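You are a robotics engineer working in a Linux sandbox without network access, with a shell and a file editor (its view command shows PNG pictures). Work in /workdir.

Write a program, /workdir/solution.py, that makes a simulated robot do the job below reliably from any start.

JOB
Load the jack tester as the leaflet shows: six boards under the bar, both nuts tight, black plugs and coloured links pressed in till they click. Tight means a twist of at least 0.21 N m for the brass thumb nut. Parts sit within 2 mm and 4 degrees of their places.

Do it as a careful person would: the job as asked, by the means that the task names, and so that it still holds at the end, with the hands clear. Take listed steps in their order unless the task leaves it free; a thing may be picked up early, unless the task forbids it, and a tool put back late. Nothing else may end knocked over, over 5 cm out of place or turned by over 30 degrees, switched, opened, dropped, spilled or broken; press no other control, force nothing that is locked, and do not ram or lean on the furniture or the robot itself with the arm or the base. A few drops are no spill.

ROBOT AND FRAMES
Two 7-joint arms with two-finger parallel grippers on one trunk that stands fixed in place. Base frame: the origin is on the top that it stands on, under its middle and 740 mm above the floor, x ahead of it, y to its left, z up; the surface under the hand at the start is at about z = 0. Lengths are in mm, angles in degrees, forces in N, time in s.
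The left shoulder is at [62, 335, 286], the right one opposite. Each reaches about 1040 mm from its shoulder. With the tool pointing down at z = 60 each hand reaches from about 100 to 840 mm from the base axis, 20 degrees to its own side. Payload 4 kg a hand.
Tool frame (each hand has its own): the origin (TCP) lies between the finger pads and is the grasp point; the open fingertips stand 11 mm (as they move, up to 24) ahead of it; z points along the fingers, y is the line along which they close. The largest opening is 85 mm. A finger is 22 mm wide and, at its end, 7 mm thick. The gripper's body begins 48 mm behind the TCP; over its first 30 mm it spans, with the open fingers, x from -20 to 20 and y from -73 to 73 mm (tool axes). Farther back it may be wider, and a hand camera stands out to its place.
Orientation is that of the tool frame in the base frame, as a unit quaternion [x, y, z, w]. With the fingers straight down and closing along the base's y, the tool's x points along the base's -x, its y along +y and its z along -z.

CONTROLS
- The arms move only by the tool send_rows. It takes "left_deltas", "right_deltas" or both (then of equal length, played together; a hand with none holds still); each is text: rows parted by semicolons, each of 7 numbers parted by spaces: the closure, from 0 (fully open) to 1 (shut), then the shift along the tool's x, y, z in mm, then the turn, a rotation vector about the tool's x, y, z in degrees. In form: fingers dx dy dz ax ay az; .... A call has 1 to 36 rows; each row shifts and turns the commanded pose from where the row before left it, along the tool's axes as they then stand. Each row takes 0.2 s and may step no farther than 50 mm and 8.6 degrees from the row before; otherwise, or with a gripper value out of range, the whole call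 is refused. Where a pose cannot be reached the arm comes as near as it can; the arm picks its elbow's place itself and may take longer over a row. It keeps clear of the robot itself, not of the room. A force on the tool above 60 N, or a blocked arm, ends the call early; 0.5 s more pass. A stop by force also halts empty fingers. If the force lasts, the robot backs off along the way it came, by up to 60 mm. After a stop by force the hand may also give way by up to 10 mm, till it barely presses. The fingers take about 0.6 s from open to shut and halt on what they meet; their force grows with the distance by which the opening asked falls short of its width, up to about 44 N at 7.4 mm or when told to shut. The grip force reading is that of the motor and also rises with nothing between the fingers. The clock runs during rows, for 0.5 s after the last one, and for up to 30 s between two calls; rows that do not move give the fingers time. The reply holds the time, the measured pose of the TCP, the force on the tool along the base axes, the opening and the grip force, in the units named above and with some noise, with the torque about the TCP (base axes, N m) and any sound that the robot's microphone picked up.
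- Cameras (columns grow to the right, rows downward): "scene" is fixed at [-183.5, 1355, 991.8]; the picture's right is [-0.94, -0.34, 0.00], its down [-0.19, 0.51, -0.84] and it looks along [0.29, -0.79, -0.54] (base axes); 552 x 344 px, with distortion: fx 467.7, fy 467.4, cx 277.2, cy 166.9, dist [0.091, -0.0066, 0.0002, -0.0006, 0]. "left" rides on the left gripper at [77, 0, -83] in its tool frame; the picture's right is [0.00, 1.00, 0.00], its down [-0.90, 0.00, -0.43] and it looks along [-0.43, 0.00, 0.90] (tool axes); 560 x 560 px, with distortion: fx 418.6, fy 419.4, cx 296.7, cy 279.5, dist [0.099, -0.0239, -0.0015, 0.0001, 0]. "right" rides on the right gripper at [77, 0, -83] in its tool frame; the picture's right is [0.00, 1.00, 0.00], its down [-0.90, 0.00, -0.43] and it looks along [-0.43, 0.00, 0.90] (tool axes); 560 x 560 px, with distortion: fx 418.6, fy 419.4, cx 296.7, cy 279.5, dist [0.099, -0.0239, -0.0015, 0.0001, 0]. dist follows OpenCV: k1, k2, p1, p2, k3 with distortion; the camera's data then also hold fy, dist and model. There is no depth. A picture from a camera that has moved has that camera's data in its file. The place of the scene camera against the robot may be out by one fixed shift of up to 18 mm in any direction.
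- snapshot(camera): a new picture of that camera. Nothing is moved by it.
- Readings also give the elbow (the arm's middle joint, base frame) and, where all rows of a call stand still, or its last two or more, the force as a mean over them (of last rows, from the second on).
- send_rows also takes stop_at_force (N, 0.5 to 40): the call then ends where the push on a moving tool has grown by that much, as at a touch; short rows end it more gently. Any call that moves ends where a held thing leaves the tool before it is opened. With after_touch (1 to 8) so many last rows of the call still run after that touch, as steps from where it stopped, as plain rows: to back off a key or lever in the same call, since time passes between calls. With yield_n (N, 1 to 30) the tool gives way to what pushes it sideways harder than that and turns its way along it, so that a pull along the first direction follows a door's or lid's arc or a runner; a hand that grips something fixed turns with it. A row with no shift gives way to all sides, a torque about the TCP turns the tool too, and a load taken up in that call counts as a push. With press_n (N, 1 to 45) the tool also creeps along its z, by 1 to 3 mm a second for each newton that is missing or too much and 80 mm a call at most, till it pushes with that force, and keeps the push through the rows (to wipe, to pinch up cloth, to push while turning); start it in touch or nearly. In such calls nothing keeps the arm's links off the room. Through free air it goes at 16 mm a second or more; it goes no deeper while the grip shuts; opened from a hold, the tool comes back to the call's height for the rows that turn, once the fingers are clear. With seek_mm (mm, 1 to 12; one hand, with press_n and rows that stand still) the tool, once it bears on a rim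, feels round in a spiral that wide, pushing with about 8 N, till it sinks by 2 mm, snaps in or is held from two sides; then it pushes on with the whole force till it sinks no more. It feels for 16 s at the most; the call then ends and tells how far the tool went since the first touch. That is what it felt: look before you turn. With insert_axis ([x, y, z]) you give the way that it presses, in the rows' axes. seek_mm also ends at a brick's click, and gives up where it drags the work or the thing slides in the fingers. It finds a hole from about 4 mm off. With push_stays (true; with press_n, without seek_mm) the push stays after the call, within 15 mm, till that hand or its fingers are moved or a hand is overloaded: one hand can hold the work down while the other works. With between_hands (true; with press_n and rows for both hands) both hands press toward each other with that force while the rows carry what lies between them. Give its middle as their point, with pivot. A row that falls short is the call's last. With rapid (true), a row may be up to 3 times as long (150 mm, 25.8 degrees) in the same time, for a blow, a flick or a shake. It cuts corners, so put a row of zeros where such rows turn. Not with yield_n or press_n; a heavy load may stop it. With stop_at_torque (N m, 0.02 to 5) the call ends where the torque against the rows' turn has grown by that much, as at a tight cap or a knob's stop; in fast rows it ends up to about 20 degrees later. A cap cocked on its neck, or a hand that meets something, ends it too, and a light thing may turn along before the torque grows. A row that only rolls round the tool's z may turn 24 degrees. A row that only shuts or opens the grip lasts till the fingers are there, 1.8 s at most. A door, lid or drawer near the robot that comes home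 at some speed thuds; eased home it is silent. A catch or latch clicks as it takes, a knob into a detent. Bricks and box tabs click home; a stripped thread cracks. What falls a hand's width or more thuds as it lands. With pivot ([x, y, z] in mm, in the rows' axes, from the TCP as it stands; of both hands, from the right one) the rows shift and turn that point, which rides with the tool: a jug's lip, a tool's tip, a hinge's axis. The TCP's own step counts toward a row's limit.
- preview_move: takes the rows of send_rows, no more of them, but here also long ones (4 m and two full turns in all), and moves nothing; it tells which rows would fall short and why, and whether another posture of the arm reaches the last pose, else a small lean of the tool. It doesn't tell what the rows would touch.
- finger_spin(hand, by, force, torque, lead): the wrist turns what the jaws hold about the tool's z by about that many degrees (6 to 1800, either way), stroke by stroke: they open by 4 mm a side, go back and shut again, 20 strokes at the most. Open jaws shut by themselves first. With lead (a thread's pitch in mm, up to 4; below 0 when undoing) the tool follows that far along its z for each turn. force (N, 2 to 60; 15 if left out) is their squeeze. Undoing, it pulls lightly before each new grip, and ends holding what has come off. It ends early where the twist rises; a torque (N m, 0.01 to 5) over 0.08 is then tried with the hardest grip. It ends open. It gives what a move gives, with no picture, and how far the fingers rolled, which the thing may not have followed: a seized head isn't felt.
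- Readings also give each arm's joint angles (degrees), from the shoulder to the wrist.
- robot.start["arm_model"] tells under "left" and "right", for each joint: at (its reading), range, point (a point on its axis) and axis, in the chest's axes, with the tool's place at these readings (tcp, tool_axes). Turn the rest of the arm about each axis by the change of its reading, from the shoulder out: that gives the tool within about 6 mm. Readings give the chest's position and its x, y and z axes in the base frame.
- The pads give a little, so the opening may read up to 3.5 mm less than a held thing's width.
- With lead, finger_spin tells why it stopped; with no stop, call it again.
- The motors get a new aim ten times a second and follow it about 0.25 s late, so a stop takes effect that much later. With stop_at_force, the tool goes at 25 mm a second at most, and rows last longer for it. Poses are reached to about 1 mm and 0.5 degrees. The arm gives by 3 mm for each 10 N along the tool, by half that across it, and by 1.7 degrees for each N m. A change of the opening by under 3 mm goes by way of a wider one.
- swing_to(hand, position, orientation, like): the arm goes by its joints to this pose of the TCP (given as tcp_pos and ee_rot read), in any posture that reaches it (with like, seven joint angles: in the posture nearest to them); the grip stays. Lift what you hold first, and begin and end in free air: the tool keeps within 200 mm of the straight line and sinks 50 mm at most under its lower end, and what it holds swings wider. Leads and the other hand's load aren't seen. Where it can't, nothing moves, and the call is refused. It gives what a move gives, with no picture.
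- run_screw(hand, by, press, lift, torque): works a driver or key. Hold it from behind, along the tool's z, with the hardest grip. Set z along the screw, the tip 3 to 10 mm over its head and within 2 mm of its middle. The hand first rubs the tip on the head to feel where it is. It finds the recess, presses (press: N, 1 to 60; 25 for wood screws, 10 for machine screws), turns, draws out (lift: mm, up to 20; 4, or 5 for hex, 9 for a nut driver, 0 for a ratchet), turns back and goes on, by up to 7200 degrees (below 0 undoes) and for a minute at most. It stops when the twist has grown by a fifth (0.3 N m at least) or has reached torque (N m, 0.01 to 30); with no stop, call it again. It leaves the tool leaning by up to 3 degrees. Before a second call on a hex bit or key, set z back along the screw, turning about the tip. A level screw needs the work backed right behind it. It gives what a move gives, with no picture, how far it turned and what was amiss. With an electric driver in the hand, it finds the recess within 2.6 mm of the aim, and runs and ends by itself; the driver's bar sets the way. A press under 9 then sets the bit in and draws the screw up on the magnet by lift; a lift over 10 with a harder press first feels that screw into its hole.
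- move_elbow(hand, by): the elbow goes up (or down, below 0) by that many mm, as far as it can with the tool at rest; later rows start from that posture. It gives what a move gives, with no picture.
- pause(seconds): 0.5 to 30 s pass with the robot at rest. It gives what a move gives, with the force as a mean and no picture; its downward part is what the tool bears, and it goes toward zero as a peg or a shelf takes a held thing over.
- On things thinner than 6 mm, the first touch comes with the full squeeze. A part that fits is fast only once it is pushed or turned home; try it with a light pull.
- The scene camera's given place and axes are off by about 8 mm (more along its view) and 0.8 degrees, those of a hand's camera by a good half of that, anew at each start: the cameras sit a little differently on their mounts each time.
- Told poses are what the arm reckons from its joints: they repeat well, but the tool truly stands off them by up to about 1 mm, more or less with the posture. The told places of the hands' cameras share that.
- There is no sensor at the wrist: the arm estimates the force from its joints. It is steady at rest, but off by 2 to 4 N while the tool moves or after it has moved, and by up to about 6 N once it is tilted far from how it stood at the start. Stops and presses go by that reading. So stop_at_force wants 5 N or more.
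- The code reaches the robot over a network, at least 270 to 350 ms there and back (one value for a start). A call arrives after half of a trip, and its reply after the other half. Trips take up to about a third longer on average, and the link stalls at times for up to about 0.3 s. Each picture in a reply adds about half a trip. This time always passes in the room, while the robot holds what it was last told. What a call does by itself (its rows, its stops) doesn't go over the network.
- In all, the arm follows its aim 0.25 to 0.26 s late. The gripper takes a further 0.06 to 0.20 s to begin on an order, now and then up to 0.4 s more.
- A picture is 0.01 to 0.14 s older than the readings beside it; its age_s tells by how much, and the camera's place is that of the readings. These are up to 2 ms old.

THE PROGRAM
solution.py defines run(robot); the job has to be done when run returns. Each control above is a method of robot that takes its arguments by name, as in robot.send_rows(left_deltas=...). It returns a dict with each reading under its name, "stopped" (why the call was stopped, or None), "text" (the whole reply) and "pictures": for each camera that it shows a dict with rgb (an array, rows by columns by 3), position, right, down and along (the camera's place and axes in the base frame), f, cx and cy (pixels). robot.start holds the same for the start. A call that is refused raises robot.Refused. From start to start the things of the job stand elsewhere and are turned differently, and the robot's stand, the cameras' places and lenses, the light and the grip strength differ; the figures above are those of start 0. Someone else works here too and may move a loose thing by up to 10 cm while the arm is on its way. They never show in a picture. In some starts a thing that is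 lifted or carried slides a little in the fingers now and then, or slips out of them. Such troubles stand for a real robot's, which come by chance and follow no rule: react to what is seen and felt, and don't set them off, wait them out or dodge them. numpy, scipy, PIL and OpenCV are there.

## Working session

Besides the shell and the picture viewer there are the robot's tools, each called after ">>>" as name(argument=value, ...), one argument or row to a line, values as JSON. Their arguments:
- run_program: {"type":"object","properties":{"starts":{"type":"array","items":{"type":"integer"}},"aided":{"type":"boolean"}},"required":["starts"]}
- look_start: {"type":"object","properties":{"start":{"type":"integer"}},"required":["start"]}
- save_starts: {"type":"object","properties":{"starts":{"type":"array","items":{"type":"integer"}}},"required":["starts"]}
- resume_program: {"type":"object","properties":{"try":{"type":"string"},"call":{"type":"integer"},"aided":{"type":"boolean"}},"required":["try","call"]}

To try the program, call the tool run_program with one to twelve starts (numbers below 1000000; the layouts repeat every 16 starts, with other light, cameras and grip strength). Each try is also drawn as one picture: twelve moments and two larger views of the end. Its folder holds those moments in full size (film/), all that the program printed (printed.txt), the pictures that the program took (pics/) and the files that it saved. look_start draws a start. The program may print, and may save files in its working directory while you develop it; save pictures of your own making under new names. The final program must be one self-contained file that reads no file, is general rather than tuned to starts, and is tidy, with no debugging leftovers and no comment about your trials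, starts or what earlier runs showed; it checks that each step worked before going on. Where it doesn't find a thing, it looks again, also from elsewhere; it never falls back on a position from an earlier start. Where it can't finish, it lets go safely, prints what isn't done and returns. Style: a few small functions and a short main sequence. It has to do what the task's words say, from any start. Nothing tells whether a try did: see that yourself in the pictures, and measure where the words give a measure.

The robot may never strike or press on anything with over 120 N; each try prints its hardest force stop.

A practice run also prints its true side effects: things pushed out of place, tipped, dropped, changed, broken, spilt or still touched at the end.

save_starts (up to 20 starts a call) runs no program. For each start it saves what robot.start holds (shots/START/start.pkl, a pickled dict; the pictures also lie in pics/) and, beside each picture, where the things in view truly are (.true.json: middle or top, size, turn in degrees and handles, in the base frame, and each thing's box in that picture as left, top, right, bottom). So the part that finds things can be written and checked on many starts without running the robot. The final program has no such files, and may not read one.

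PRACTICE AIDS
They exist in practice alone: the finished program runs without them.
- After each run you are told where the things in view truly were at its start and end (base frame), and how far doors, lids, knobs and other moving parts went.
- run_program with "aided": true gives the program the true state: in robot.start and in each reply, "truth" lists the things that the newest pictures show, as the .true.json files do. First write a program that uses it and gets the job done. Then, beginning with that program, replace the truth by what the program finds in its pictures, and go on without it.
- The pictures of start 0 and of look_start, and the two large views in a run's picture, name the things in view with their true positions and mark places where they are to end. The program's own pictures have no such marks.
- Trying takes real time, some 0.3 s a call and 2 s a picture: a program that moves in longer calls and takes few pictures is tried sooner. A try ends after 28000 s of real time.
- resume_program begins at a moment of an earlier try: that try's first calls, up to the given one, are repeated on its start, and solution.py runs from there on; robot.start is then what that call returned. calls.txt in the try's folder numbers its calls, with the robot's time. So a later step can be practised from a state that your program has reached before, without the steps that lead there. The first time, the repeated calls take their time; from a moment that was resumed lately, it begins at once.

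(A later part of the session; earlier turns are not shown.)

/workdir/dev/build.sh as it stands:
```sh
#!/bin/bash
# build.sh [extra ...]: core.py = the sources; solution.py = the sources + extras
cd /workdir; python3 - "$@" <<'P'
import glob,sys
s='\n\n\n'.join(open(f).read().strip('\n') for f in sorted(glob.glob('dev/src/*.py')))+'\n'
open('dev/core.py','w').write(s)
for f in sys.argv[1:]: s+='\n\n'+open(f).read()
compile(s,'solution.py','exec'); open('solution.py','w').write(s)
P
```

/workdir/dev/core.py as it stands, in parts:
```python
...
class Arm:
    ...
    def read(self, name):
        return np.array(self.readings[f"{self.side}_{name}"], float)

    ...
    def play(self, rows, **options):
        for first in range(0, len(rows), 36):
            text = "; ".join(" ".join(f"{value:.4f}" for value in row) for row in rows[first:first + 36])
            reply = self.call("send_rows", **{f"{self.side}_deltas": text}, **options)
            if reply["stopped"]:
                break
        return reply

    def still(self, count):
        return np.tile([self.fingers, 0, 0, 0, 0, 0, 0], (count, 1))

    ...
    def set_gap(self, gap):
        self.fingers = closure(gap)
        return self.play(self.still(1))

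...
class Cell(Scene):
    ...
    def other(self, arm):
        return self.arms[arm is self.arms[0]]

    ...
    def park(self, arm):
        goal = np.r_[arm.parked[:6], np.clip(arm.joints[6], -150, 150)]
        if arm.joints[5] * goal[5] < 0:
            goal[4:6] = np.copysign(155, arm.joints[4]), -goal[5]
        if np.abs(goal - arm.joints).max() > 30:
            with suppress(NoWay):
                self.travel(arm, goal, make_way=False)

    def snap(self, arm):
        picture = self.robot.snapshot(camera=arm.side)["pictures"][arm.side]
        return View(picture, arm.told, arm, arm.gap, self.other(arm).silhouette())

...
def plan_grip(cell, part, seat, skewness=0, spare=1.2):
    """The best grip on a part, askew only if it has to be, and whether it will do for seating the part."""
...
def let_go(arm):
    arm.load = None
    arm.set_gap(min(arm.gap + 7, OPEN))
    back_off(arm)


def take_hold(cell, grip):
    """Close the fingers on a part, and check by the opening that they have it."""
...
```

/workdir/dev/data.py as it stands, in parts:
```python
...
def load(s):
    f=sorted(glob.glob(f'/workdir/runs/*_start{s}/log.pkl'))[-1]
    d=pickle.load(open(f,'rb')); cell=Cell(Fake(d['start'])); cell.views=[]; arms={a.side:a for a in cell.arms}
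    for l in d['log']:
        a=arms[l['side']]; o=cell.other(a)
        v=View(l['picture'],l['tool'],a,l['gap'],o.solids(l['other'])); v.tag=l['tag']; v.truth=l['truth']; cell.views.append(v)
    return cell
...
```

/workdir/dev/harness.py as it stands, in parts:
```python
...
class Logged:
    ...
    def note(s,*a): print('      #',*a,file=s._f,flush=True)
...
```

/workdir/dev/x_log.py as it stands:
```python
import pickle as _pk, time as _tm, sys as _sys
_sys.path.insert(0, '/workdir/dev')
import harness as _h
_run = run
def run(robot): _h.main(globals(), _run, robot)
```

```bash
cd /workdir; grep -h LOG runs/019*/trace.txt | head -20
```

```text
      # LOG before (-73.0, [297.0, 137.0, 62.0], [54.0, 69.0])
      # LOG 0.25 None 200.0 -74.0 None
      # LOG 0.29 None 200.0 -74.0 None
      # LOG 0.29 None 200.0 -75.0 None
      # LOG 0.34 None 200.0 -76.0 None
      # LOG 0.4 None 200.0 -76.0 None
      # LOG 0.48 None 200.0 -77.0 None
      # LOG before (57.0, [297.0, -147.0, 62.0], [54.0, 69.0])
      # LOG 0.25 the twist at the wrist rose to the torque asked for 32.0 57.0 None
      # LOG 0.29 None 200.0 56.0 None
      # LOG 0.29 None 200.0 55.0 None
      # LOG 0.34 None 200.0 55.0 None
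      # LOG 0.4 None 200.0 54.0 None
      # LOG 0.48 None 200.0 53.0 None
```

```bash
cd /workdir/dev; for d in ../runs/01[57]*; do g=$(grep -B1 -m1 " finge " $d/trace.txt | grep -o "gap=[0-9./]*" | head -1); g=$(grep -o "gap=27\.[0-9]/[2-4][0-9.]*" $d/trace.txt | head -1 | cut -d/ -f2); [ -n "$g" ] && echo "${d#*start} F$g $(grep ' finge ' $d/trace.txt | sed -E 's/.*rolled: ([0-9]+).*strokes: [0-9]+/\1/; s/ \| stopped: the twist at the wrist rose to the torque asked for/!/' | cut -c1-90 | tr '\n' ' ')"; done | sort -k2 | head -9
cat > x_exp.py <<'E'
def run(robot):
    import harness
    cell, seats = harness.load('/workdir/runs/017_start42/states/384_do_step.pkl', globals(), robot)
    for seat in cell.steps[2]:
        nut = seat.part
        grip, direct = plan_grip(cell, nut, seat); arm = grip.arm
        def yaw():
            v = cell.snap(arm); t = min((t for t in v.truth if t['name'] == 'brass thumb nut'), key=lambda t: norm(t['centre'] - nut.middle)); return t['yaw']
        def roll(tag, step, n):
            T = []
            for _ in range(n):
                arm.play(np.vstack([[arm.fingers, 0, 0, 0, 0, 0, step], arm.still(4)])); T.append(round(100 * arm.read('torque')[2]))
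            note('LOG', tag, T, 'gap', arm.gap, arm.read('grasp_force'), yaw())
        take_hold(cell, grip); cell.park(cell.other(arm)); note('LOG before', yaw())
        arm.set_gap(36); roll('free+', 2, 4)
        if seat is cell.steps[2][0]:
            arm.set_gap(0); roll('tighten', 2, 12); arm.set_gap(36)
        roll('free-', -2, 4)
        arm.set_gap(0); roll('loosen', -2, 20)
        let_go(arm)
E
./build.sh dev/x_exp.py dev/x_log.py
```

```text
42 F21.8 600 600 600 481 270! 600 600 600 600 150! 
31 F27.5 600 600 600 600 16! 600 600 600 506 415! 
17 F30.1 600 600 600 376! 600 600 600 388! 
21 F30.4 600 600 600 573! 600 600 600 383! 
32 F30.6 600 600 600 370! 600 600 600 503! 
38 F32.0 600 600 600 375! 600 600 600 403! 
19 F32.9 600 600 600 363! 600 600 600 363! 
40 F33.8 600 600 600 362! 600 600 600 380! 
43 F34.5 600 600 600 380! 600 600 600 398! 
```

>>> resume_program(
  try="017_start42",
  call=384,
  aided=true,
)

```text
start 42: the program ran to its end; ended at 1406 s after 104 calls; force stops 0; side effects: none; picture: runs/020_start42/film.png
truly, at the start (base frame, mm): jack board middle [413.0, 405.0, 9.0], turned -52.0 degrees; jack board middle [228.0, 347.0, 9.0], turned -102.0 degrees; jack board middle [187.0, 23.0, 9.0], turned 130.0 degrees; jack board middle [68.0, 85.0, 9.0], turned -139.0 degrees; jack board middle [511.0, 234.0, 9.0], turned -81.0 degrees; jack board middle [168.0, 107.0, 9.0], turned -19.0 degrees; clamp bar middle [455.0, -5.0, 21.0], turned -90.0 degrees; brass thumb nut middle [434.0, -357.0, 8.0], turned 34.0 degrees; brass thumb nut middle [295.0, -238.0, 25.0], turned -82.0 degrees; black test plug middle [255.0, -348.0, 6.0], turned -179.0 degrees; black test plug middle [186.0, -80.0,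 7.0], turned -75.0 degrees; black test plug middle [354.0, -363.0, 6.0], turned 95.0 degrees; black test plug middle [185.0, -138.0, 7.0], turned 98.0 degrees; black test plug middle [348.0, -186.0, 18.0], turned 137.0 degrees; black test plug middle [217.0, -282.0, 24.0], turned 175.0 degrees; red link plug middle [163.0, -291.0, 20.0], turned -48.0 degrees
truly, at the end (base frame, mm): jack board middle [289.0, 15.0, 45.0], turned -90.0 degrees; jack board middle [289.0, -105.0, 45.0], turned -90.0 degrees; jack board middle [289.0, 55.0, 45.0], turned -90.0 degrees; jack board middle [289.0, -65.0, 45.0], turned -91.0 degrees; jack board middle [289.0, 95.0, 45.0], turned -90.0 degrees; jack board middle [289.0, -25.0, 45.0], turned -89.0 degrees; clamp bar middle [297.0, -4.0, 50.0], turned -90.0 degrees; brass thumb nut middle [297.0, -147.0, 62.0], turned 76.0 degrees; brass thumb nut middle [297.0, 137.0, 62.0], turned -68.0 degrees; black test plug middle [255.0, -348.0, 6.0], turned -179.0 degrees; black test plug middle [186.0, -80.0, 7.0], turned -75.0 degrees; black test plug middle [354.0, -363.0, 6.0], turned 95.0 degrees; black test plug middle [185.0, -138.0, 7.0], turned 98.0 degrees; black test plug middle [348.0, -186.0, 18.0], turned 137.0 degrees; black test plug middle [217.0, -282.0, 24.0], turned 175.0 degrees; red link plug middle [163.0, -291.0, 20.0], turned -48.0 degrees
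real 205 s, cpu 1 s
```

```bash
cd /workdir; grep -h LOG runs/020*/trace.txt | head -20
```

```text
      # LOG before -73.0
      # LOG free+ [23, 19, 1, 1] gap 35.9 0.1 -73.0
      # LOG tighten [1, 13, 15, 5, 36, 40, 29, 21, 22, 14, 12, 13] gap 28.1 21.6 -73.0
      # LOG free- [12, 7, 5, 10] gap 35.6 0.1 -73.0
      # LOG loosen [1, -6, 5, 1, 12, 3, -3, 4, -4, -14, 6, -7, 13, 4, -6, -4, -13, 3, -6, -3] gap 27.5 21.4 -68.0
      # LOG before 57.0
      # LOG free+ [4, 4, 11, 22] gap 35.9 0.1 57.0
      # LOG free- [8, 20, 17, 3] gap 35.9 0.1 57.0
      # LOG loosen [3, -9, 6, 11, 12, 14, 24, 6, 5, -7, -9, -1, -1, 3, 3, 3, 10, 13, 9, 12] gap 27.5 21.0 76.0
```

```bash
cd /workdir; ls; ls dev dev/src; wc -l dev/src/*
```

```text
dev
keep
pics
runs
shots
solution.py
start0
view
dev:
__pycache__
ba0.py
base.py
both.sh
build.sh
cal.pkl
cal2.pkl
core.py
data.py
ed.py
harness.py
hooks.py
kin.py
limit
meas.py
mo.py
mont.py
nt.sh
picks.py
pr.sh
sb.sh
src
t_a.py
t_b.py
t_box.py
t_cal.py
t_cal2.py
t_close.py
t_cmd.py
t_col.py
t_dim.py
t_fing.py
t_hard.py
t_ih.py
t_leaf.py
t_load.py
t_low.py
t_mast.py
t_mc.py
t_ml.py
t_plan.py
t_r2.py
t_room.py
t_route.py
t_seat.py
t_show.py
t_spot.py
t_stop.py
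t_take.py
t_vis.py
t_why.py
t_wire.py
tr.sh
two.sh
x_e.py
x_exp.py
x_log.py
x_phys.py
x_survey.py

dev/src:
10_geometry.py
20_models.py
30_arm.py
40_view.py
45_fit.py
50_parts.py
60_cell.py
65_look.py
70_plan.py
80_handle.py
90_job.py
  193 dev/src/10_geometry.py
   86 dev/src/20_models.py
  274 dev/src/30_arm.py
   98 dev/src/40_view.py
  121 dev/src/45_fit.py
  363 dev/src/50_parts.py
  148 dev/src/60_cell.py
  148 dev/src/65_look.py
  218 dev/src/70_plan.py
  170 dev/src/80_handle.py
  120 dev/src/90_job.py
 1939 total
```

```bash
cd /workdir/dev; cat build.sh; cat src/80_handle.py
```

```text
#!/bin/bash
# build.sh [extra ...]: core.py = the sources; solution.py = the sources + extras
cd /workdir; python3 - "$@" <<'P'
import glob,sys
s='\n\n\n'.join(open(f).read().strip('\n') for f in sorted(glob.glob('dev/src/*.py')))+'\n'
open('dev/core.py','w').write(s)
for f in sys.argv[1:]: s+='\n\n'+open(f).read()
compile(s,'solution.py','exec'); open('solution.py','w').write(s)
P
# ---------------------------------------------------------------- handling parts

TWIST_ASKED, TWIST_ENOUGH = 0.29, 0.24  # N m; a nut counts as tight from 0.21 on


def back_off(arm):
    arm.glide(arm.tool @ frame(-HOVER * Z), step=15)
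    arm.set_gap(OPEN)


def let_go(arm):
    arm.load = None
    arm.set_gap(min(arm.gap + 7, OPEN))
    back_off(arm)


def take_hold(cell, grip):
    """Close the fingers on a part, and check by the opening that they have it."""
    arm = grip.arm
    cell.tried_grips.append((arm, grip.tool))
    arm.set_gap(grip.gap)
    cell.travel(arm, grip.joints)
    arm.line_up(grip.tool @ frame(-40 * Z))
    arm.shift(40 * grip.tool[:3, 2], step=4, stop_at_force=8)
    if arm.is_at(grip.tool, 3):
        arm.set_gap(0)
        if abs(arm.gap - grip.hold.width) < 2 + (grip.gap - grip.hold.width) / 5:
            return
        arm.set_gap(grip.gap)
    back_off(arm)
    raise Setback(f"the fingers did not get the {grip.part.kind.name}")


def ease_along(arm, way):
    """Push a jammed plug gently sideways till it has reached a hole of the tray, then take the push off."""
    reached = [-np.inf] * 3
    for _ in range(16):
        arm.press(way, 22, 25)
        reached.append(arm.tool[:3, 3] @ way)
        if reached[-1] - reached[-4] < 0.5:
            break
    arm.press(way, 1, 15)


def pull_up(arm, height):
    """Lift the held part, or let go of it if it does not come."""
    name = arm.load.part.kind.name
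    if arm.shift(25 * Z, step=4, settle=0, stop_at_force=25)["stopped"]:
        let_go(arm)
        raise Setback(f"the {name} does not come free")
    arm.shift((height - 25) * Z, step=12)


def hover(cell, arm, ways):
    """Carry the held part over the first of these placings that the arm can get to; returns the pose there."""
    for _, pose, joints in islice(ways, 6):
        with suppress(NoWay):
            cell.travel(arm, joints)
            return pose
    raise NoWay(f"there is no way to put the {arm.load.part.kind.name} down")


def lay_down(cell, arm, seat):
    """Put the held part on the bare bench, turned so that it is easy to take from there."""
    part = arm.load.part
    pose = hover(cell, arm, layings(cell, arm.load, seat))
    arm.glide(pose @ inv(arm.load.in_hand), step=4, stop_at_force=6)
    let_go(arm)
    part.pose = pose


def height_over(arm, goal):
    return arm.load.part.pose[2, 3] - goal[2, 3]


def lower(arm, goal):
    """Lower the held part till it bears on something; returns how far short of its goal that is."""
    arm.shift(-(height_over(arm, goal) + 2) * Z, step=1.5, settle=2, stop_at_force=6)
    return height_over(arm, goal)


def wiggle(arm):
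    """Move the held part round in small circles while bearing down on it lightly."""
    angles, swing = np.arange(0, 720, 45), 20 / np.ptp(arm.load.part.kind.points[:, 0]) + 0.5
    shifts = 1.5 * turned(Z, angles)[:, :3, 0] - np.outer(1 + angles / 180, Z)
    arm.glide(*moved(arm.tool, shifts, np.outer(swing * np.sin(np.radians(1.5 * angles)), Z)), moved(arm.tool, -5 * Z), settle=2)


def set_in(arm, goal):
    """Let a board down into its pocket, or the bar over the studs and jacks."""
    height = np.inf
    while height - lower(arm, goal) > 2:
        height = height_over(arm, goal)
        if height > 0.6:
            wiggle(arm)
        if height_over(arm, goal) < 1.5:
            return True
        arm.shift(6 * Z, step=3)
    return False


def click_in(arm, goal):
    """Press a plug into its socket till it snaps in, feeling for the hole if its pin meets the rim."""
    arm.sounds, entered = [], arm.load.part.kind.pins - 3
    if entered < lower(arm, goal) < 18:
        arm.press(-Z, 24, 2, seek_mm=3)
        entered = 4.5
    if "snap" not in arm.sounds and height_over(arm, goal) < entered:
        arm.press(-Z, 24, 12)
    return "snap" in arm.sounds


def screw_on(arm, goal):
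    if not 4 < lower(arm, goal) < 11:
        return False
    tighten(arm, moved(arm.tool, -height_over(arm, goal) * Z))
    return True


def tighten(arm, tool):
    """Spin a nut down its stud till the twist is high enough. The tool frame is where it holds the tight nut."""
    arm.load = None
    for _ in range(9):
        verdict = arm.call("finger_spin", hand=arm.side, by=600, force=20, torque=TWIST_ASKED, lead=THREAD_PITCH)["stopped"] or ""
        arm.fingers = closure(arm.gap)
        if "torque asked" in verdict or any(float(twist) >= TWIST_ENOUGH for twist in re.findall(r"([\d.]+) N m", verdict)):
            return
        if arm.gap < 20:
            break
        arm.line_up(frame(tool[:3, 3]) @ upright(-arm.tool[:3, 2]) @ frame(-arm.tool[:3, 3]) @ arm.tool)
    raise Setback("the nut did not come tight")


def put_in(cell, arm, seat):
    """Carry the held part to its seat and make it fast there."""
    grip, solids = arm.load, cell.obstacles(arm.load.part)
    fasten = {BOARD: set_in, BAR: set_in, NUT: screw_on}.get(seat.kind, click_in)
    for _ in range(3):
        goal = hover(cell, arm, seatings(replace(grip, joints=arm.joints), seat, solids))
        planned = goal @ inv(grip.in_hand)
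        measure_load(cell, arm, watch_load(cell, arm))
        if norm(offset(planned, goal @ inv(grip.in_hand))) > 8:
            continue
        if seat.kind is NUT:
            cell.park(cell.other(arm))
        arm.line_up(moved(goal, seat.height * Z) @ inv(grip.in_hand))
        if fasten(arm, goal):
            grip.part.pose = goal
            return let_go(arm)
        pull_up(arm, seat.height + 15)
    raise Setback(f"the {seat.kind.name} did not go in")


def is_seated(cell, seat, part, views):
    """Whether the pictures show a part in its seat."""
    cover, views = cell.cover(part), [cell.anchored(view) for view in views]
    found = judged(part.kind, fit(part.kind.shape, part.pose, views, cover, (2, 2, 2, 3, 3, 5)), views, cover)
    return found.score > 0.4 and (seat.misfit(found.pose) < (1.5, 1.9, 4)).all()


def confirm(cell, seat, part, views):
    """Check that a part is in its seat, from other sides too if these pictures leave doubt."""
    seat.part, part.seated, closer = None, False, []
    for slant in (35, 50, None):
        if is_seated(cell, seat, part, closer[-2:] or views):
            seat.part, part.seated = part, True
            return
        for _ in range(2 if slant else 0):
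            closer.append(cell.look(part.middle + 10 * Z, 280 if part.kind is BAR else 190, slant, apart=closer))
    raise Setback(f"the {seat.kind.name} is not seen in its place")
```

```bash
cd /workdir/dev; cat src/10_geometry.py src/20_models.py src/30_arm.py
```

```text
"""Load the jack tester: six boards, the clamp bar, two thumb nuts, six test plugs, three links.

The hand cameras are calibrated on the tester. Parts are found by fitting their shapes to the
pictures, and every grip is planned against a model of the bench. Lengths are in mm, angles in
degrees, forces in N. A frame is a 4 x 4 matrix; most helpers also take stacks of frames.
"""
import re
from contextlib import suppress
from dataclasses import dataclass, field, replace
from functools import cached_property, lru_cache
from itertools import combinations, count, islice, product

import cv2
import numpy as np
from numpy.linalg import inv, norm
from scipy.sparse.csgraph import dijkstra
from scipy.spatial import ConvexHull
from scipy.spatial.transform import Rotation

X, Y, Z = np.eye(3)


class Setback(Exception):
    """A step did not work out."""


class NoWay(Setback):
    """An arm cannot get to where it should go."""


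# ---------------------------------------------------------------- geometry

def frame(at=(0, 0, 0), turn=(0, 0, 0)):
    """The frame at a place, turned by a rotation vector."""
    at, turn = np.broadcast_arrays(np.asarray(at, float), np.asarray(turn, float))
    T = np.tile(np.eye(4), at.shape[:-1] + (1, 1))
    axes = Rotation.from_rotvec(np.radians(turn).reshape(-1, 3)).as_matrix()
    T[..., :3, :3], T[..., :3, 3] = axes.reshape(at.shape + (3,)), at
    return T


def turned(axis, angle):
    return frame(turn=np.multiply.outer(angle, axis))


ROLLS, HALF_TURN = turned(Z, np.arange(0, 360, 15)), turned(Z, np.array([0, 180]))


def moved(T, shift=(0, 0, 0), turn=(0, 0, 0)):
    """T shifted, and turned about its own origin, along the outer axes."""
    return frame(T[..., :3, 3] + shift, turn) @ frame(-T[..., :3, 3]) @ T


def offset(A, B):
    """The shift and the turn that take A to B, as moved() wants them."""
    turn = Rotation.from_matrix(B[:3, :3] @ A[:3, :3].T).as_rotvec(degrees=True)
    return B[:3, 3] - A[:3, 3], turn


def combined(*stacks):
    """Every product of one frame from each stack."""
    result = np.eye(4)[None]
    for stack in stacks:
        result = (result[:, None] @ np.reshape(stack, (-1, 4, 4))).reshape(-1, 4, 4)
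    return result


def carry(T, points):
    """Points given in the frame T, in outer coordinates."""
    return points @ np.swapaxes(T[..., :3, :3], -1, -2) + T[..., None, :3, 3]


def unit(vector):
    return vector / np.maximum(norm(vector, axis=-1, keepdims=True), 1e-9)


def angle_between(a, b):
    return np.degrees(np.arccos(np.clip(np.sum(unit(a) * unit(b), -1), -1, 1)))


class Solid:
    """A convex body of one colour."""

    def __init__(self, points, colour=None, planes=None):
        self.points, self.colour = np.asarray(points, float), colour
        if planes is None:
            planes = np.unique(ConvexHull(self.points).equations.round(5), axis=0)
        self.planes = planes
        self.low, self.high = self.points.min(0), self.points.max(0)

    def at(self, T):
        return Solid(carry(T, self.points), self.colour, self.planes @ inv(T))

    def distance(self, points):
        return (points @ self.planes[:, :3].T + self.planes[:, 3]).max(-1)


def placed(solids, T):
    return [solid.at(T) for solid in solids]


def prism(corners, z, colour=None):
    return Solid([(x, y, height) for x, y in corners for height in z], colour)


def box(x, y, z, colour=None):
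    return prism(product(x, y), z, colour)


def circle(x, y, radius, corners=20):
    angles = np.arange(corners) * 2 * np.pi / corners
    return np.c_[x + radius * np.cos(angles), y + radius * np.sin(angles)]


def rounded_box(x, y, radius, z, colour=None):
    middles = product((x[0] + radius, x[1] - radius), (y[0] + radius, y[1] - radius))
    return prism(np.vstack([circle(*middle, radius, 12) for middle in middles]), z, colour)


def lathed(x, y, profile, colour=None):
    """An upright round body from (radius, height) pairs."""
    corners = 20 if max(profile)[0] > 3 else 12
    return Solid([(*p, z) for radius, z in profile for p in circle(x, y, radius, corners)], colour)


def post(x, y, radius, z, colour=None):
    return lathed(x, y, [(radius, height) for height in z], colour)


def capsule(a, b, radius):
    ball = 1.08 * radius * unit(np.array([p for p in product((-1, 0, 1), repeat=3) if any(p)]))
    return Solid(np.vstack([ball + a, ball + b]))


def lattice(x, y, z, step):
    """Points that cover the faces of a box."""
    ticks = [np.linspace(a, b, int(np.ceil(abs(b - a) / step)) + 1) for a, b in (x, y, z)]
    points = np.array(list(product(*ticks)))
    return points[((points == points[0]) | (points == points[-1])).any(1)]


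def clearance(points, solids, radii=0.0, enough=20.0):
    """For each set of points (or balls) the gap to the nearest solid, at most `enough`."""
    flat = points.reshape(-1, 3)
    radii = np.broadcast_to(radii, points.shape[:-1]).ravel()
    gaps = np.full(len(flat), float(enough))
    if len(flat):
        reach = radii + enough
        low, high = (flat - reach[:, None]).T.copy(), (flat + reach[:, None]).T.copy()
        least, most = low.min(1), high.max(1)
        for solid in solids:
            if (solid.low > most).any() or (solid.high < least).any():
                continue
            near = np.flatnonzero((low[2] < solid.high[2]) & (low[1] < solid.high[1]) & (high[1] > solid.low[1]))
            near = near[(low[0, near] < solid.high[0]) & (high[0, near] > solid.low[0])]
            gaps[near] = np.minimum(gaps[near], solid.distance(flat[near]) - radii[near])
    return gaps.reshape(points.shape[:-1]).min(-1)


def first_hits(eye, points, solids):
    """Where each ray from the eye enters each solid: 1 is at its point, inf is a miss."""
    planes = np.vstack([solid.planes for solid in solids]).astype(np.float32)
    starts = np.cumsum([0] + [len(solid.planes) for solid in solids[:-1]])
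    rate = planes[:, :3] @ (points - eye).T.astype(np.float32)
    rate[np.abs(rate) < 1e-9] = 1e-9
    cut = -(planes[:, :3] @ eye + planes[:, 3]).astype(np.float32)[:, None] / rate
    ends = list(starts[1:]) + [len(planes)]
    entering, leaving = np.where(rate < 0, cut, 0), np.where(rate > 0, cut, np.inf)
    enter = np.array([entering[a:b].max(0) for a, b in zip(starts, ends)])
    leave = np.array([leaving[a:b].min(0) for a, b in zip(starts, ends)])
    return np.where(enter < leave, enter, np.inf).T


def hidden(eye, points, solids):
    """Which points lie behind a solid, seen from the eye."""
    if not len(points):
        return np.zeros(0, bool)
    middle, spread = (points.min(0) + points.max(0)) / 2, np.ptp(points, axis=0) / 2
    cuts = (np.array([(solid.low - spread, solid.high + spread) for solid in solids]) - eye) / (middle - eye + 1e-9)
    crossed = np.maximum(cuts.min(1).max(1), 0) < np.minimum(cuts.max(1).min(1), 1)
    near = [solid for solid, on_the_way in zip(solids, crossed) if on_the_way]
    return first_hits(eye, points, near or solids[:1]).min(1) < 1 - 3 / norm(points - eye, axis=1)


def directions(count):
    """Unit vectors spread evenly over the sphere."""
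    z, angle = 1 - (2 * np.arange(count) + 1) / count, np.arange(count) * np.pi * (3 - 5 ** 0.5)
    return np.c_[np.sqrt(1 - z * z) * np.cos(angle), np.sqrt(1 - z * z) * np.sin(angle), z]


def upright(up):
    """The least turn that takes a vector to the vertical."""
    return frame(turn=unit(np.cross(up, Z) + 1e-7 * X) * angle_between(up, Z)[..., None])
# ---------------------------------------------------------------- shapes of the parts and the station
# The tester's frame lies on the bench under its middle, with x toward the link sockets.

DECK, DECK_TINT = 36.0, (0.95, 1, 1.03)
JACK_X, JACK_YS, STUD_YS = -18.0, (100, 60, 20, -20, -60, -100), (142, -142)
SOCKET_X, SOCKET_YS = 45.0, {"blue": -90, "yellow": 0, "red": 90}
STUD_TOP, THREAD_PITCH = 64.0, 1.25
CASE, TRAY = box((-75, 75), (-165, 165), (0, DECK)), box((-95, 105), (-321, -195), (0, 17))
TRAY_HOLES = np.array(list(product((-65, -23, 17, 36), (-298.5, -258.5, -218.5), [5])))


def board_shape():
    corners = [(-6, -22), (15, -22), (15, 22), (-15, 22), (-15, -13)]
    return [prism(corners, (0.1, 1.5)), prism(corners, (1.5, 1.6), "white"), prism(corners, (0, 0.1), "white"),
            post(0, 8, 9, (1.6, 10), "black"),
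            box((-13.3, -8), (3, 13), (1.6, 6.5), "black"),
            box((8, 13.3), (5, 11), (1.6, 5.5), "black"),
            lathed(0, 8, [(5.5, 10), (5.5, 18), (4.5, 18.8)], "pin")]


def bar_shape():
    holes = [(x, 6.3) for x in JACK_YS] + [(x, 4.6) for x in STUD_YS]
    return [rounded_box((-156, 156), (-13, 13), 3, (-3.8, 3.8))] + [
        solid for side in (1, -1) for solid in
        [rounded_box((-156, 156), (-13, 13), 3, (3.8 * side, 4 * side), "steel")]
        + [post(x, 0, radius, (4 * side, 4.05 * side), "hole") for x, radius in holes]]


def nut_shape():
    return [post(0, 0, 13.8, (-2.5, 7.5), "brass"), post(0, 0, 8, (-7.5, -2.5), "brass")] + [
        post(0, 0, 4.15, (7.5 * side, 7.55 * side), "hole") for side in (1, -1)]


def plug_shape():
    return [lathed(0, 0, [(6.4, -3), (6.4, 19.6), (4.8, 21.3)], "black"),
            post(0, 0, 6.5, (-8, -3), "pin"),
            lathed(0, 0, [(0.7, -21.5), (1.75, -19.5), (1.75, -8)], "brass")]


def link_shape(colour):
    core, chamfers = rounded_box((-16.5, 16.5), (-6.5, 6.5), 4, (-3.6, 18.6)), rounded_box((-15.6, 15.6), (-5.6, 5.6), 3.1, (-4.5, 19.5))
    return [Solid(np.vstack([core.points, chamfers.points]), colour)] + [
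        lathed(x, 0, [(1, -19.5), (1.7, -18), (1.7, -4.5)], "pin") for x in (-9.5, 9.5)]


def nest_shape():
    """The orange frame with its pockets, and the sockets: what the tester is located by."""
    z = (DECK + 0.3, DECK + 2.3)
    ribs = [(-126.3, -115.4), (115.4, 126.3)] + [(y + 15.4, y + 24.6) for y in JACK_YS[1:]]
    solids = [box(x, (-126.3, 126.3), z, "orange") for x in ((-57.3, -48.4), (-3.6, 5.3))]
    solids += [box((-50, 0), y, z, "orange") for y in ribs]
    solids += [prism([(-50, y + 4.6), (-50, y + 17), (-37.6, y + 17)], z, "orange") for y in JACK_YS]
    return solids + [post(SOCKET_X, y + side, 7.5, (DECK + 1.6, DECK + 2), colour)
                     for colour, y in SOCKET_YS.items() for side in (-9.5, 9.5)]


def fixture_shapes():
    """The tester and the holders that are screwed down round it."""
    solids = [CASE, TRAY, box((-95, 105), (195, 321), (0, 6)), box((118, 162), (-145, 145), (0, 5)),
              box((-85, 85), (-545, -365), (0, 12))]
    solids += [box((123, 157), (y - 5, y + 5), (5, 17)) for y in (-121, 121)]
    solids += [post(77, y, 3.5, (17, 26)) for y in (-234, -286)]
    for y in STUD_YS:
        solids += [post(JACK_X, y, 9, (DECK, DECK + 10)), post(JACK_X, y, 4, (DECK + 10, STUD_TOP))]
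    return solids


def easel(x, y):
    """The room taken by a leaflet that leans back from a foot line at x."""
    return Solid([(x + back, side, z) for side in y for back, z in ((-4, 0), (131, 274), (200, 274), (200, 0))])


def neighbour_shapes():
    """The walls, and the other kits on both sides, all to be left alone."""
    solids = [post(x, y, 8, (12, top)) for x, top in ((55, 22), (0, 22), (-55, 38)) for y in (-392, -434, -476, -518)]
    return solids + [box((-4, 14), (-392, -366), (12, 24)), post(0, -518, 10, (12, 36)),
                     box((112, 178), (-664, -496), (0, 36)), box((-74, 26), (-782, -576), (0, 24)),
                     box((-90, 180), (-1050, -690), (0, 60)),
                     box((-200, 440), (630, 1500), (0, 170)), easel(150, (630, 1500)),
                     box((435, 600), (-1500, 1500), (0, 1500)), box((-900, 600), (-1500, -1290), (0, 1500))]


BENCH = box((-900, 1500), (-2000, 2000), (-50, 0))
MAST = [post(0, 0, 48, (0, 62)), box((-110, 64), (-28, 34), (55, 92)), capsule((0, 0, 90), (-150, 0, 760), 28)]
BEHIND = [box((-900, -330), (-2000, 2000), (0, 1500)),
          Solid([(x, y, z) for y in (-25, 25) for x, z in ((10, 0), (-330, 0), (-330, 1500))])]
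# ---------------------------------------------------------------- the arms

OPEN = 85.0
CAMERA = frame((77, 0, -83), (0, -25.45, 0)) @ turned(Z, 90)
SWIVELS = np.repeat([0, -25, 25, -50, 50, -80, 80], 2)
FLIPS = np.tile([1, -1], len(SWIVELS) // 2)


def tip_reach(gap):
    """How far the fingertips stand ahead of the TCP at an opening."""
    return np.sqrt(57.15 ** 2 - (gap / 2 - 6) ** 2) - 32.9


def closure(gap):
    return float(np.interp(gap, (0, 8.4, 17.2, 30, 42, 64.4, 85), (1, 0.9, 0.8, 0.65, 0.5, 0.25, 0)))


def finger_boxes(gap):
    """Pad, backing and knuckle of each finger as (x, y, z) ranges in the tool frame."""
    half, tip = gap / 2, tip_reach(gap)
    one = [((-11, 11), (half, half + 7), (tip - 38, tip)),
           ((-8, 8), (half + 7, half + 13.5), (tip - 38, tip - 4)),
           ((-19, 19), (half, half + 13), (tip - 52, tip - 38)),
           ((-14, 14), (half + 13, half + 31), (tip - 54, tip - 42))]
    return [(x, (side * y[0], side * y[1]), z) for side in (1, -1) for x, y, z in one]


def pad_shape():
    """The rubber pads of the open fingers."""
    corners = [(x * side, z) for side in (1, -1) for x, z in ((11, -26.8), (11, 9.6), (9.6, 11))]
    return [Solid([(x, side * y, z) for x, z in corners for y in (42.6, 44)], "black") for side in (1, -1)]


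@lru_cache(maxsize=None)
def finger_solids(gap):
    half, tip = gap / 2, tip_reach(gap)
    linkage = [(half, tip - 45), (half + 32, tip - 45), (68, -70), (66, -92), (6, -92)]
    return [box(*ranges) for ranges in finger_boxes(gap)] + [
        Solid([(x, side * y, z) for x in (-20, 20) for y, z in linkage]) for side in (1, -1)]


@lru_cache(maxsize=None)
def hand_balls(gap):
    """Middles and radii of balls that cover the gripper and its camera."""
    fingers = np.vstack([lattice(*ranges, step) for ranges, step in zip(finger_boxes(gap), 2 * (4.5, 6.5, 13, 13))])
    groups = [(fingers, 0),
              (lattice((-9, 9), (-56 - gap / 10, 56 + gap / 10), (-80, -59), 19), 13),
              (lattice((72, 91), (-7, 7), (-106, -91), 20), 13),
              (lattice((-48, -38), (-14, 14), (-110, -91), 20), 13),
              (lattice((50, 72), (-36, 36), (-156, -154), 24), 20),
              (np.outer((-118, -145, -175), Z), 43)]
    return (np.vstack([points for points, _ in groups]),
            np.concatenate([np.full(len(points), float(radius)) for points, radius in groups]))


def hand_clearance(tools, gap, solids, enough=20.0):
    points, radii = hand_balls(round(gap))
    return clearance(carry(tools, points), solids, radii, enough)


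def plane_turn(angle, i, j):
    """Rotation matrices that turn axis i toward axis j by angles in radians."""
    R = np.tile(np.eye(3), np.shape(angle) + (1, 1))
    R[..., i, i] = R[..., j, j] = np.cos(angle)
    R[..., j, i] = np.sin(angle)
    R[..., i, j] = -R[..., j, i]
    return R


def roll_and_bend(roll, bend):
    return plane_turn(roll, 0, 1) @ plane_turn(bend, 2, 0)


class Chain:
    """Kinematics of one arm, whose joints roll and bend in turn."""
    RADII = np.array([52, 52, 52, 55, 48, 46, 46, 48, 45, 44])

    def __init__(self, model, chest):
        points = np.array(model["point"] + [model["tcp"]]) + chest
        axes, tool = unit(np.array(model["axis"])), np.array(model["tool_axes"]).T
        for n, reading in enumerate(model["at"]):
            back = turned(axes[n], -reading)[:3, :3]
            points[n + 1:] = (points[n + 1:] - points[n]) @ back.T + points[n]
            axes[n + 1:], tool = axes[n + 1:] @ back.T, back @ tool
        self.signs, self.limits, self.tool_axes = np.sign(axes.sum(1)), np.array(model["range"]), tool.round()
        self.shoulder = np.r_[points[0, :2], points[1, 2]]
        self.upper = np.array([0, points[2, 1] - points[0, 1], points[3, 2] - points[1, 2]])
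        self.fore = np.array([0, points[5, 1] - points[2, 1], points[5, 2] - points[3, 2]])
        self.hand = points[7, 2] - points[5, 2]

    def forward(self, joints):
        """The tool frame, the elbow and the wrist."""
        t = np.moveaxis(np.radians(joints * self.signs), -1, 0)
        upper = roll_and_bend(t[0], t[1])
        fore = upper @ roll_and_bend(t[2], t[3])
        elbow = self.shoulder + upper @ self.upper
        wrist = elbow + fore @ self.fore
        tool = np.tile(np.eye(4), t.shape[1:] + (1, 1))
        tool[..., :3, :3] = fore @ roll_and_bend(t[4], t[5]) @ plane_turn(t[6], 0, 1) @ self.tool_axes
        tool[..., :3, 3] = wrist + tool[..., :3, 2] * self.hand
        return tool, elbow, wrist

    def inverse(self, tool, swivel=SWIVELS, flip=FLIPS):
        """Joint angles for each swivel of the upper arm and flip of the wrist; NaN out of reach."""
        tool = tool[..., None, :, :]
        w = tool[..., :3, 3] - tool[..., :3, 2] * self.hand - self.shoulder
        (_, ay, az), (_, by, bz) = self.upper, self.fore
        t3 = np.radians(swivel) * self.signs[2]
        cos3, sin3 = np.cos(t3), np.sin(t3)
        rest = (np.sum(w * w, -1) - self.upper @ self.upper - self.fore @ self.fore) / 2 - ay * by * cos3
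        with np.errstate(invalid="ignore"):
            t4 = np.arctan2(ay * sin3, az) + np.arccos(rest / (bz * np.hypot(az, ay * sin3)))
            vx, vy = bz * np.sin(t4) * cos3 - by * sin3, ay + by * cos3 + bz * np.sin(t4) * sin3
            out = np.sqrt(w[..., 0] ** 2 + w[..., 1] ** 2 - vy ** 2)
        t2 = np.arctan2(out, w[..., 2]) - np.arctan2(vx, az + bz * np.cos(t4))
        t1 = np.arctan2(w[..., 1], w[..., 0]) - np.arctan2(vy, out)
        t3 = np.broadcast_to(t3, t4.shape)
        M = np.swapaxes(roll_and_bend(t1, t2) @ roll_and_bend(t3, t4), -1, -2) @ tool[..., :3, :3] @ self.tool_axes.T
        t5 = np.arctan2(flip * M[..., 1, 2], flip * M[..., 0, 2])
        t6 = flip * np.arccos(np.clip(M[..., 2, 2], -1, 1))
        t7 = np.arctan2(flip * M[..., 2, 1], -flip * M[..., 2, 0])
        return (np.degrees(np.stack([t1, t2, t3, t4, t5, t6, t7], -1)) * self.signs + 180) % 360 - 180

    def like(self, joints, tool):
        """Joint angles for another tool frame in the same kind of posture."""
        flip = 1 if joints[5] * self.signs[5] >= 0 else -1
        return self.inverse(tool, joints[2:3], np.array([flip]))[..., 0, :]

    def strain(self, joints):
        """A cost for awkward postures, infinite beyond the joints' ranges."""
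        room = np.nan_to_num(np.minimum(joints - self.limits[:, 0], self.limits[:, 1] - joints), nan=-1)
        cost = np.maximum(0, 1 - room / (15, 15, 15, 6, 20, 12, 20)).sum(-1) * 2 + np.abs(joints[..., 2]) / 60
        cost += np.clip(1 - joints[..., 5] * self.signs[5] / 15, 0, 1) + np.maximum(0, 3 - joints[..., 3] / 12)
        return np.where(room.min(-1) > 1, cost, np.inf)

    def stroke_strain(self, start, end):
        """Postures at the start of a short straight stroke, and the cost of making it in each."""
        first, last = self.inverse(start), self.inverse(end)
        jump = np.nan_to_num(np.abs(first - last).max(-1))
        cost = np.maximum(self.strain(first), self.strain(last)) + jump / 60
        return first, np.where(jump < 70, cost, np.inf)

    def balls(self, joints):
        """Middles of balls, with RADII, that cover the arm from mid upper arm to the gripper."""
        tool, elbow, wrist = self.forward(joints)
        middles = [self.shoulder + (elbow - self.shoulder) * k for k in (0.4, 0.6, 0.8, 1)]
        middles += [elbow + (wrist - elbow) * k for k in (0.25, 0.5, 0.75, 1)]
        return np.stack(middles + [wrist + tool[..., :3, 2] * k for k in (50, 100)], -2)


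def rows_along(path, fingers):
    """Rows that lead from each frame of a path to the next."""
    steps = inv(path[:-1]) @ path[1:]
    turns = Rotation.from_matrix(steps[:, :3, :3]).as_rotvec(degrees=True)
    return np.c_[np.full(len(steps), fingers), steps[:, :3, 3], turns]


def straight(start, end, step):
    shift, turn = offset(start, end)
    count = int(max(norm(shift) / step, norm(turn) / 8.4)) + 1
    share = np.linspace(0, 1, count + 1)[:, None]
    return moved(start, share * shift, share * turn)


class Arm:
    """One arm with its gripper and camera."""

    def __init__(self, robot, side, readings):
        self.robot, self.side, self.readings = robot, side, readings
        self.chain = Chain(robot.start["arm_model"][side], robot.start["chest position"])
        x, y, z = self.chain.shoulder
        self.column = [post(x, y, 48, (0, 170)), box((x - 58, x), (y - 25, y + 25), (0, 100)),
                       capsule((x, y, 220), (x, y, z), 66)]
        self.parked = np.array([np.sign(y) * 80, -3, 0, 112, 0, 71, 0]) * self.chain.signs
        self.mount, self.correction, self.gains = CAMERA, np.eye(4), np.float32((0.97, 1, 0.92))
        self.fingers = 0.0
        self.load, self.sounds, self.trail = None, [], []

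    def read(self, name):
        return np.array(self.readings[f"{self.side}_{name}"], float)

    @property
    def tool(self):
        return self.correction @ self.told

    @property
    def told(self):
        return frame(self.read("tcp_pos"), Rotation.from_quat(self.read("ee_rot")).as_rotvec(degrees=True))

    @property
    def joints(self):
        return self.read("joint angles")

    @property
    def gap(self):
        return float(np.clip(self.read("finger_gap"), 0, OPEN))

    def solids(self, joints):
        tool, elbow, wrist = self.chain.forward(joints)
        return [capsule(self.chain.shoulder, elbow, 58), capsule(elbow, wrist, 56),
                capsule(wrist, tool[:3, 3] - 100 * tool[:3, 2], 48),
                box((-58, 102), (-48, 48), (-170, -80)).at(tool), box((-21, 21), (-75, 75), (-95, 25)).at(tool)]

    def silhouette(self):
        return self.solids(self.joints)[:-1] + placed(finger_solids(round(self.gap)), self.tool)

    def call(self, control, **arguments):
        try:
            reply = getattr(self.robot, control)(**arguments)
        except self.robot.Refused as refusal:
            raise NoWay(f"{control} was refused: {refusal}") from refusal
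        self.readings.update(reply)
        self.sounds += [reply["heard"]] if reply.get("heard") else []
        if self.load:
            part, width = self.load.part, self.load.hold.width
            part.pose = self.tool @ self.load.in_hand
            if self.gap < min(width - 4, 9):
                self.load = None
                raise Setback(f"the {part.kind.name} slipped out of the fingers")
        return reply

    def play(self, rows, **options):
        for first in range(0, len(rows), 36):
            text = "; ".join(" ".join(f"{value:.4f}" for value in row) for row in rows[first:first + 36])
            reply = self.call("send_rows", **{f"{self.side}_deltas": text}, **options)
            if reply["stopped"]:
                break
        return reply

    def still(self, count):
        return np.tile([self.fingers, 0, 0, 0, 0, 0, 0], (count, 1))

    def glide(self, *goals, step=30.0, settle=1, **options):
        """Go straight from frame to frame."""
        starts = (self.tool,) + goals[:-1]
        rows = [rows_along(straight(a, b, step), self.fingers) for a, b in zip(starts, goals)]
        return self.play(np.vstack(rows + [self.still(settle)]), **options)

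    def shift(self, by, **options):
        return self.glide(moved(self.tool, by), **options)

    def press(self, way, force, rows, **options):
        return self.play(self.still(rows), press_n=force, insert_axis=(way @ self.tool[:3, :3]).tolist(), **options)

    def line_up(self, goal):
        """Come as near to a frame close by as the play in the joints allows."""
        for gain in (1, 0.7, 0.6, 0.5, 0.5):
            shift, turn = offset(self.tool, goal)
            if norm(shift * (1, 1, 0.4)) < 0.35 and norm(turn) < 0.4:
                break
            self.glide(moved(self.tool, gain * shift, gain * turn), step=12, settle=2)

    def set_gap(self, gap):
        self.fingers = closure(gap)
        return self.play(self.still(1))

    def is_at(self, tool, within=6.0):
        shift, turn = offset(self.tool, tool)
        return norm(shift) < within and norm(turn) < 2.5

    def swing(self, start, goal):
        """Go from one posture to another with all joints turning evenly, in halves if it cannot be done at once."""
        change, tool, reply = np.abs(goal - start), self.chain.forward(goal)[0], None
        if change[:6].max() < 15 and change[6] < 60:
            reply = self.glide(tool, step=20)
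        elif change[0] < 70 and change[:6].max() < 110:
            with suppress(NoWay):
                reply = self.call("swing_to", hand=self.side, position=tool[:3, 3].tolist(), like=goal.tolist(),
                                  orientation=Rotation.from_matrix(tool[:3, :3]).as_quat().tolist())
        if reply is None:
            self.swing(start, (start + goal) / 2)
            self.swing((start + goal) / 2, goal)
        elif reply["stopped"] or not self.is_at(tool):
            raise Setback(f"the {self.side} arm did not arrive: {reply['stopped']}")
```

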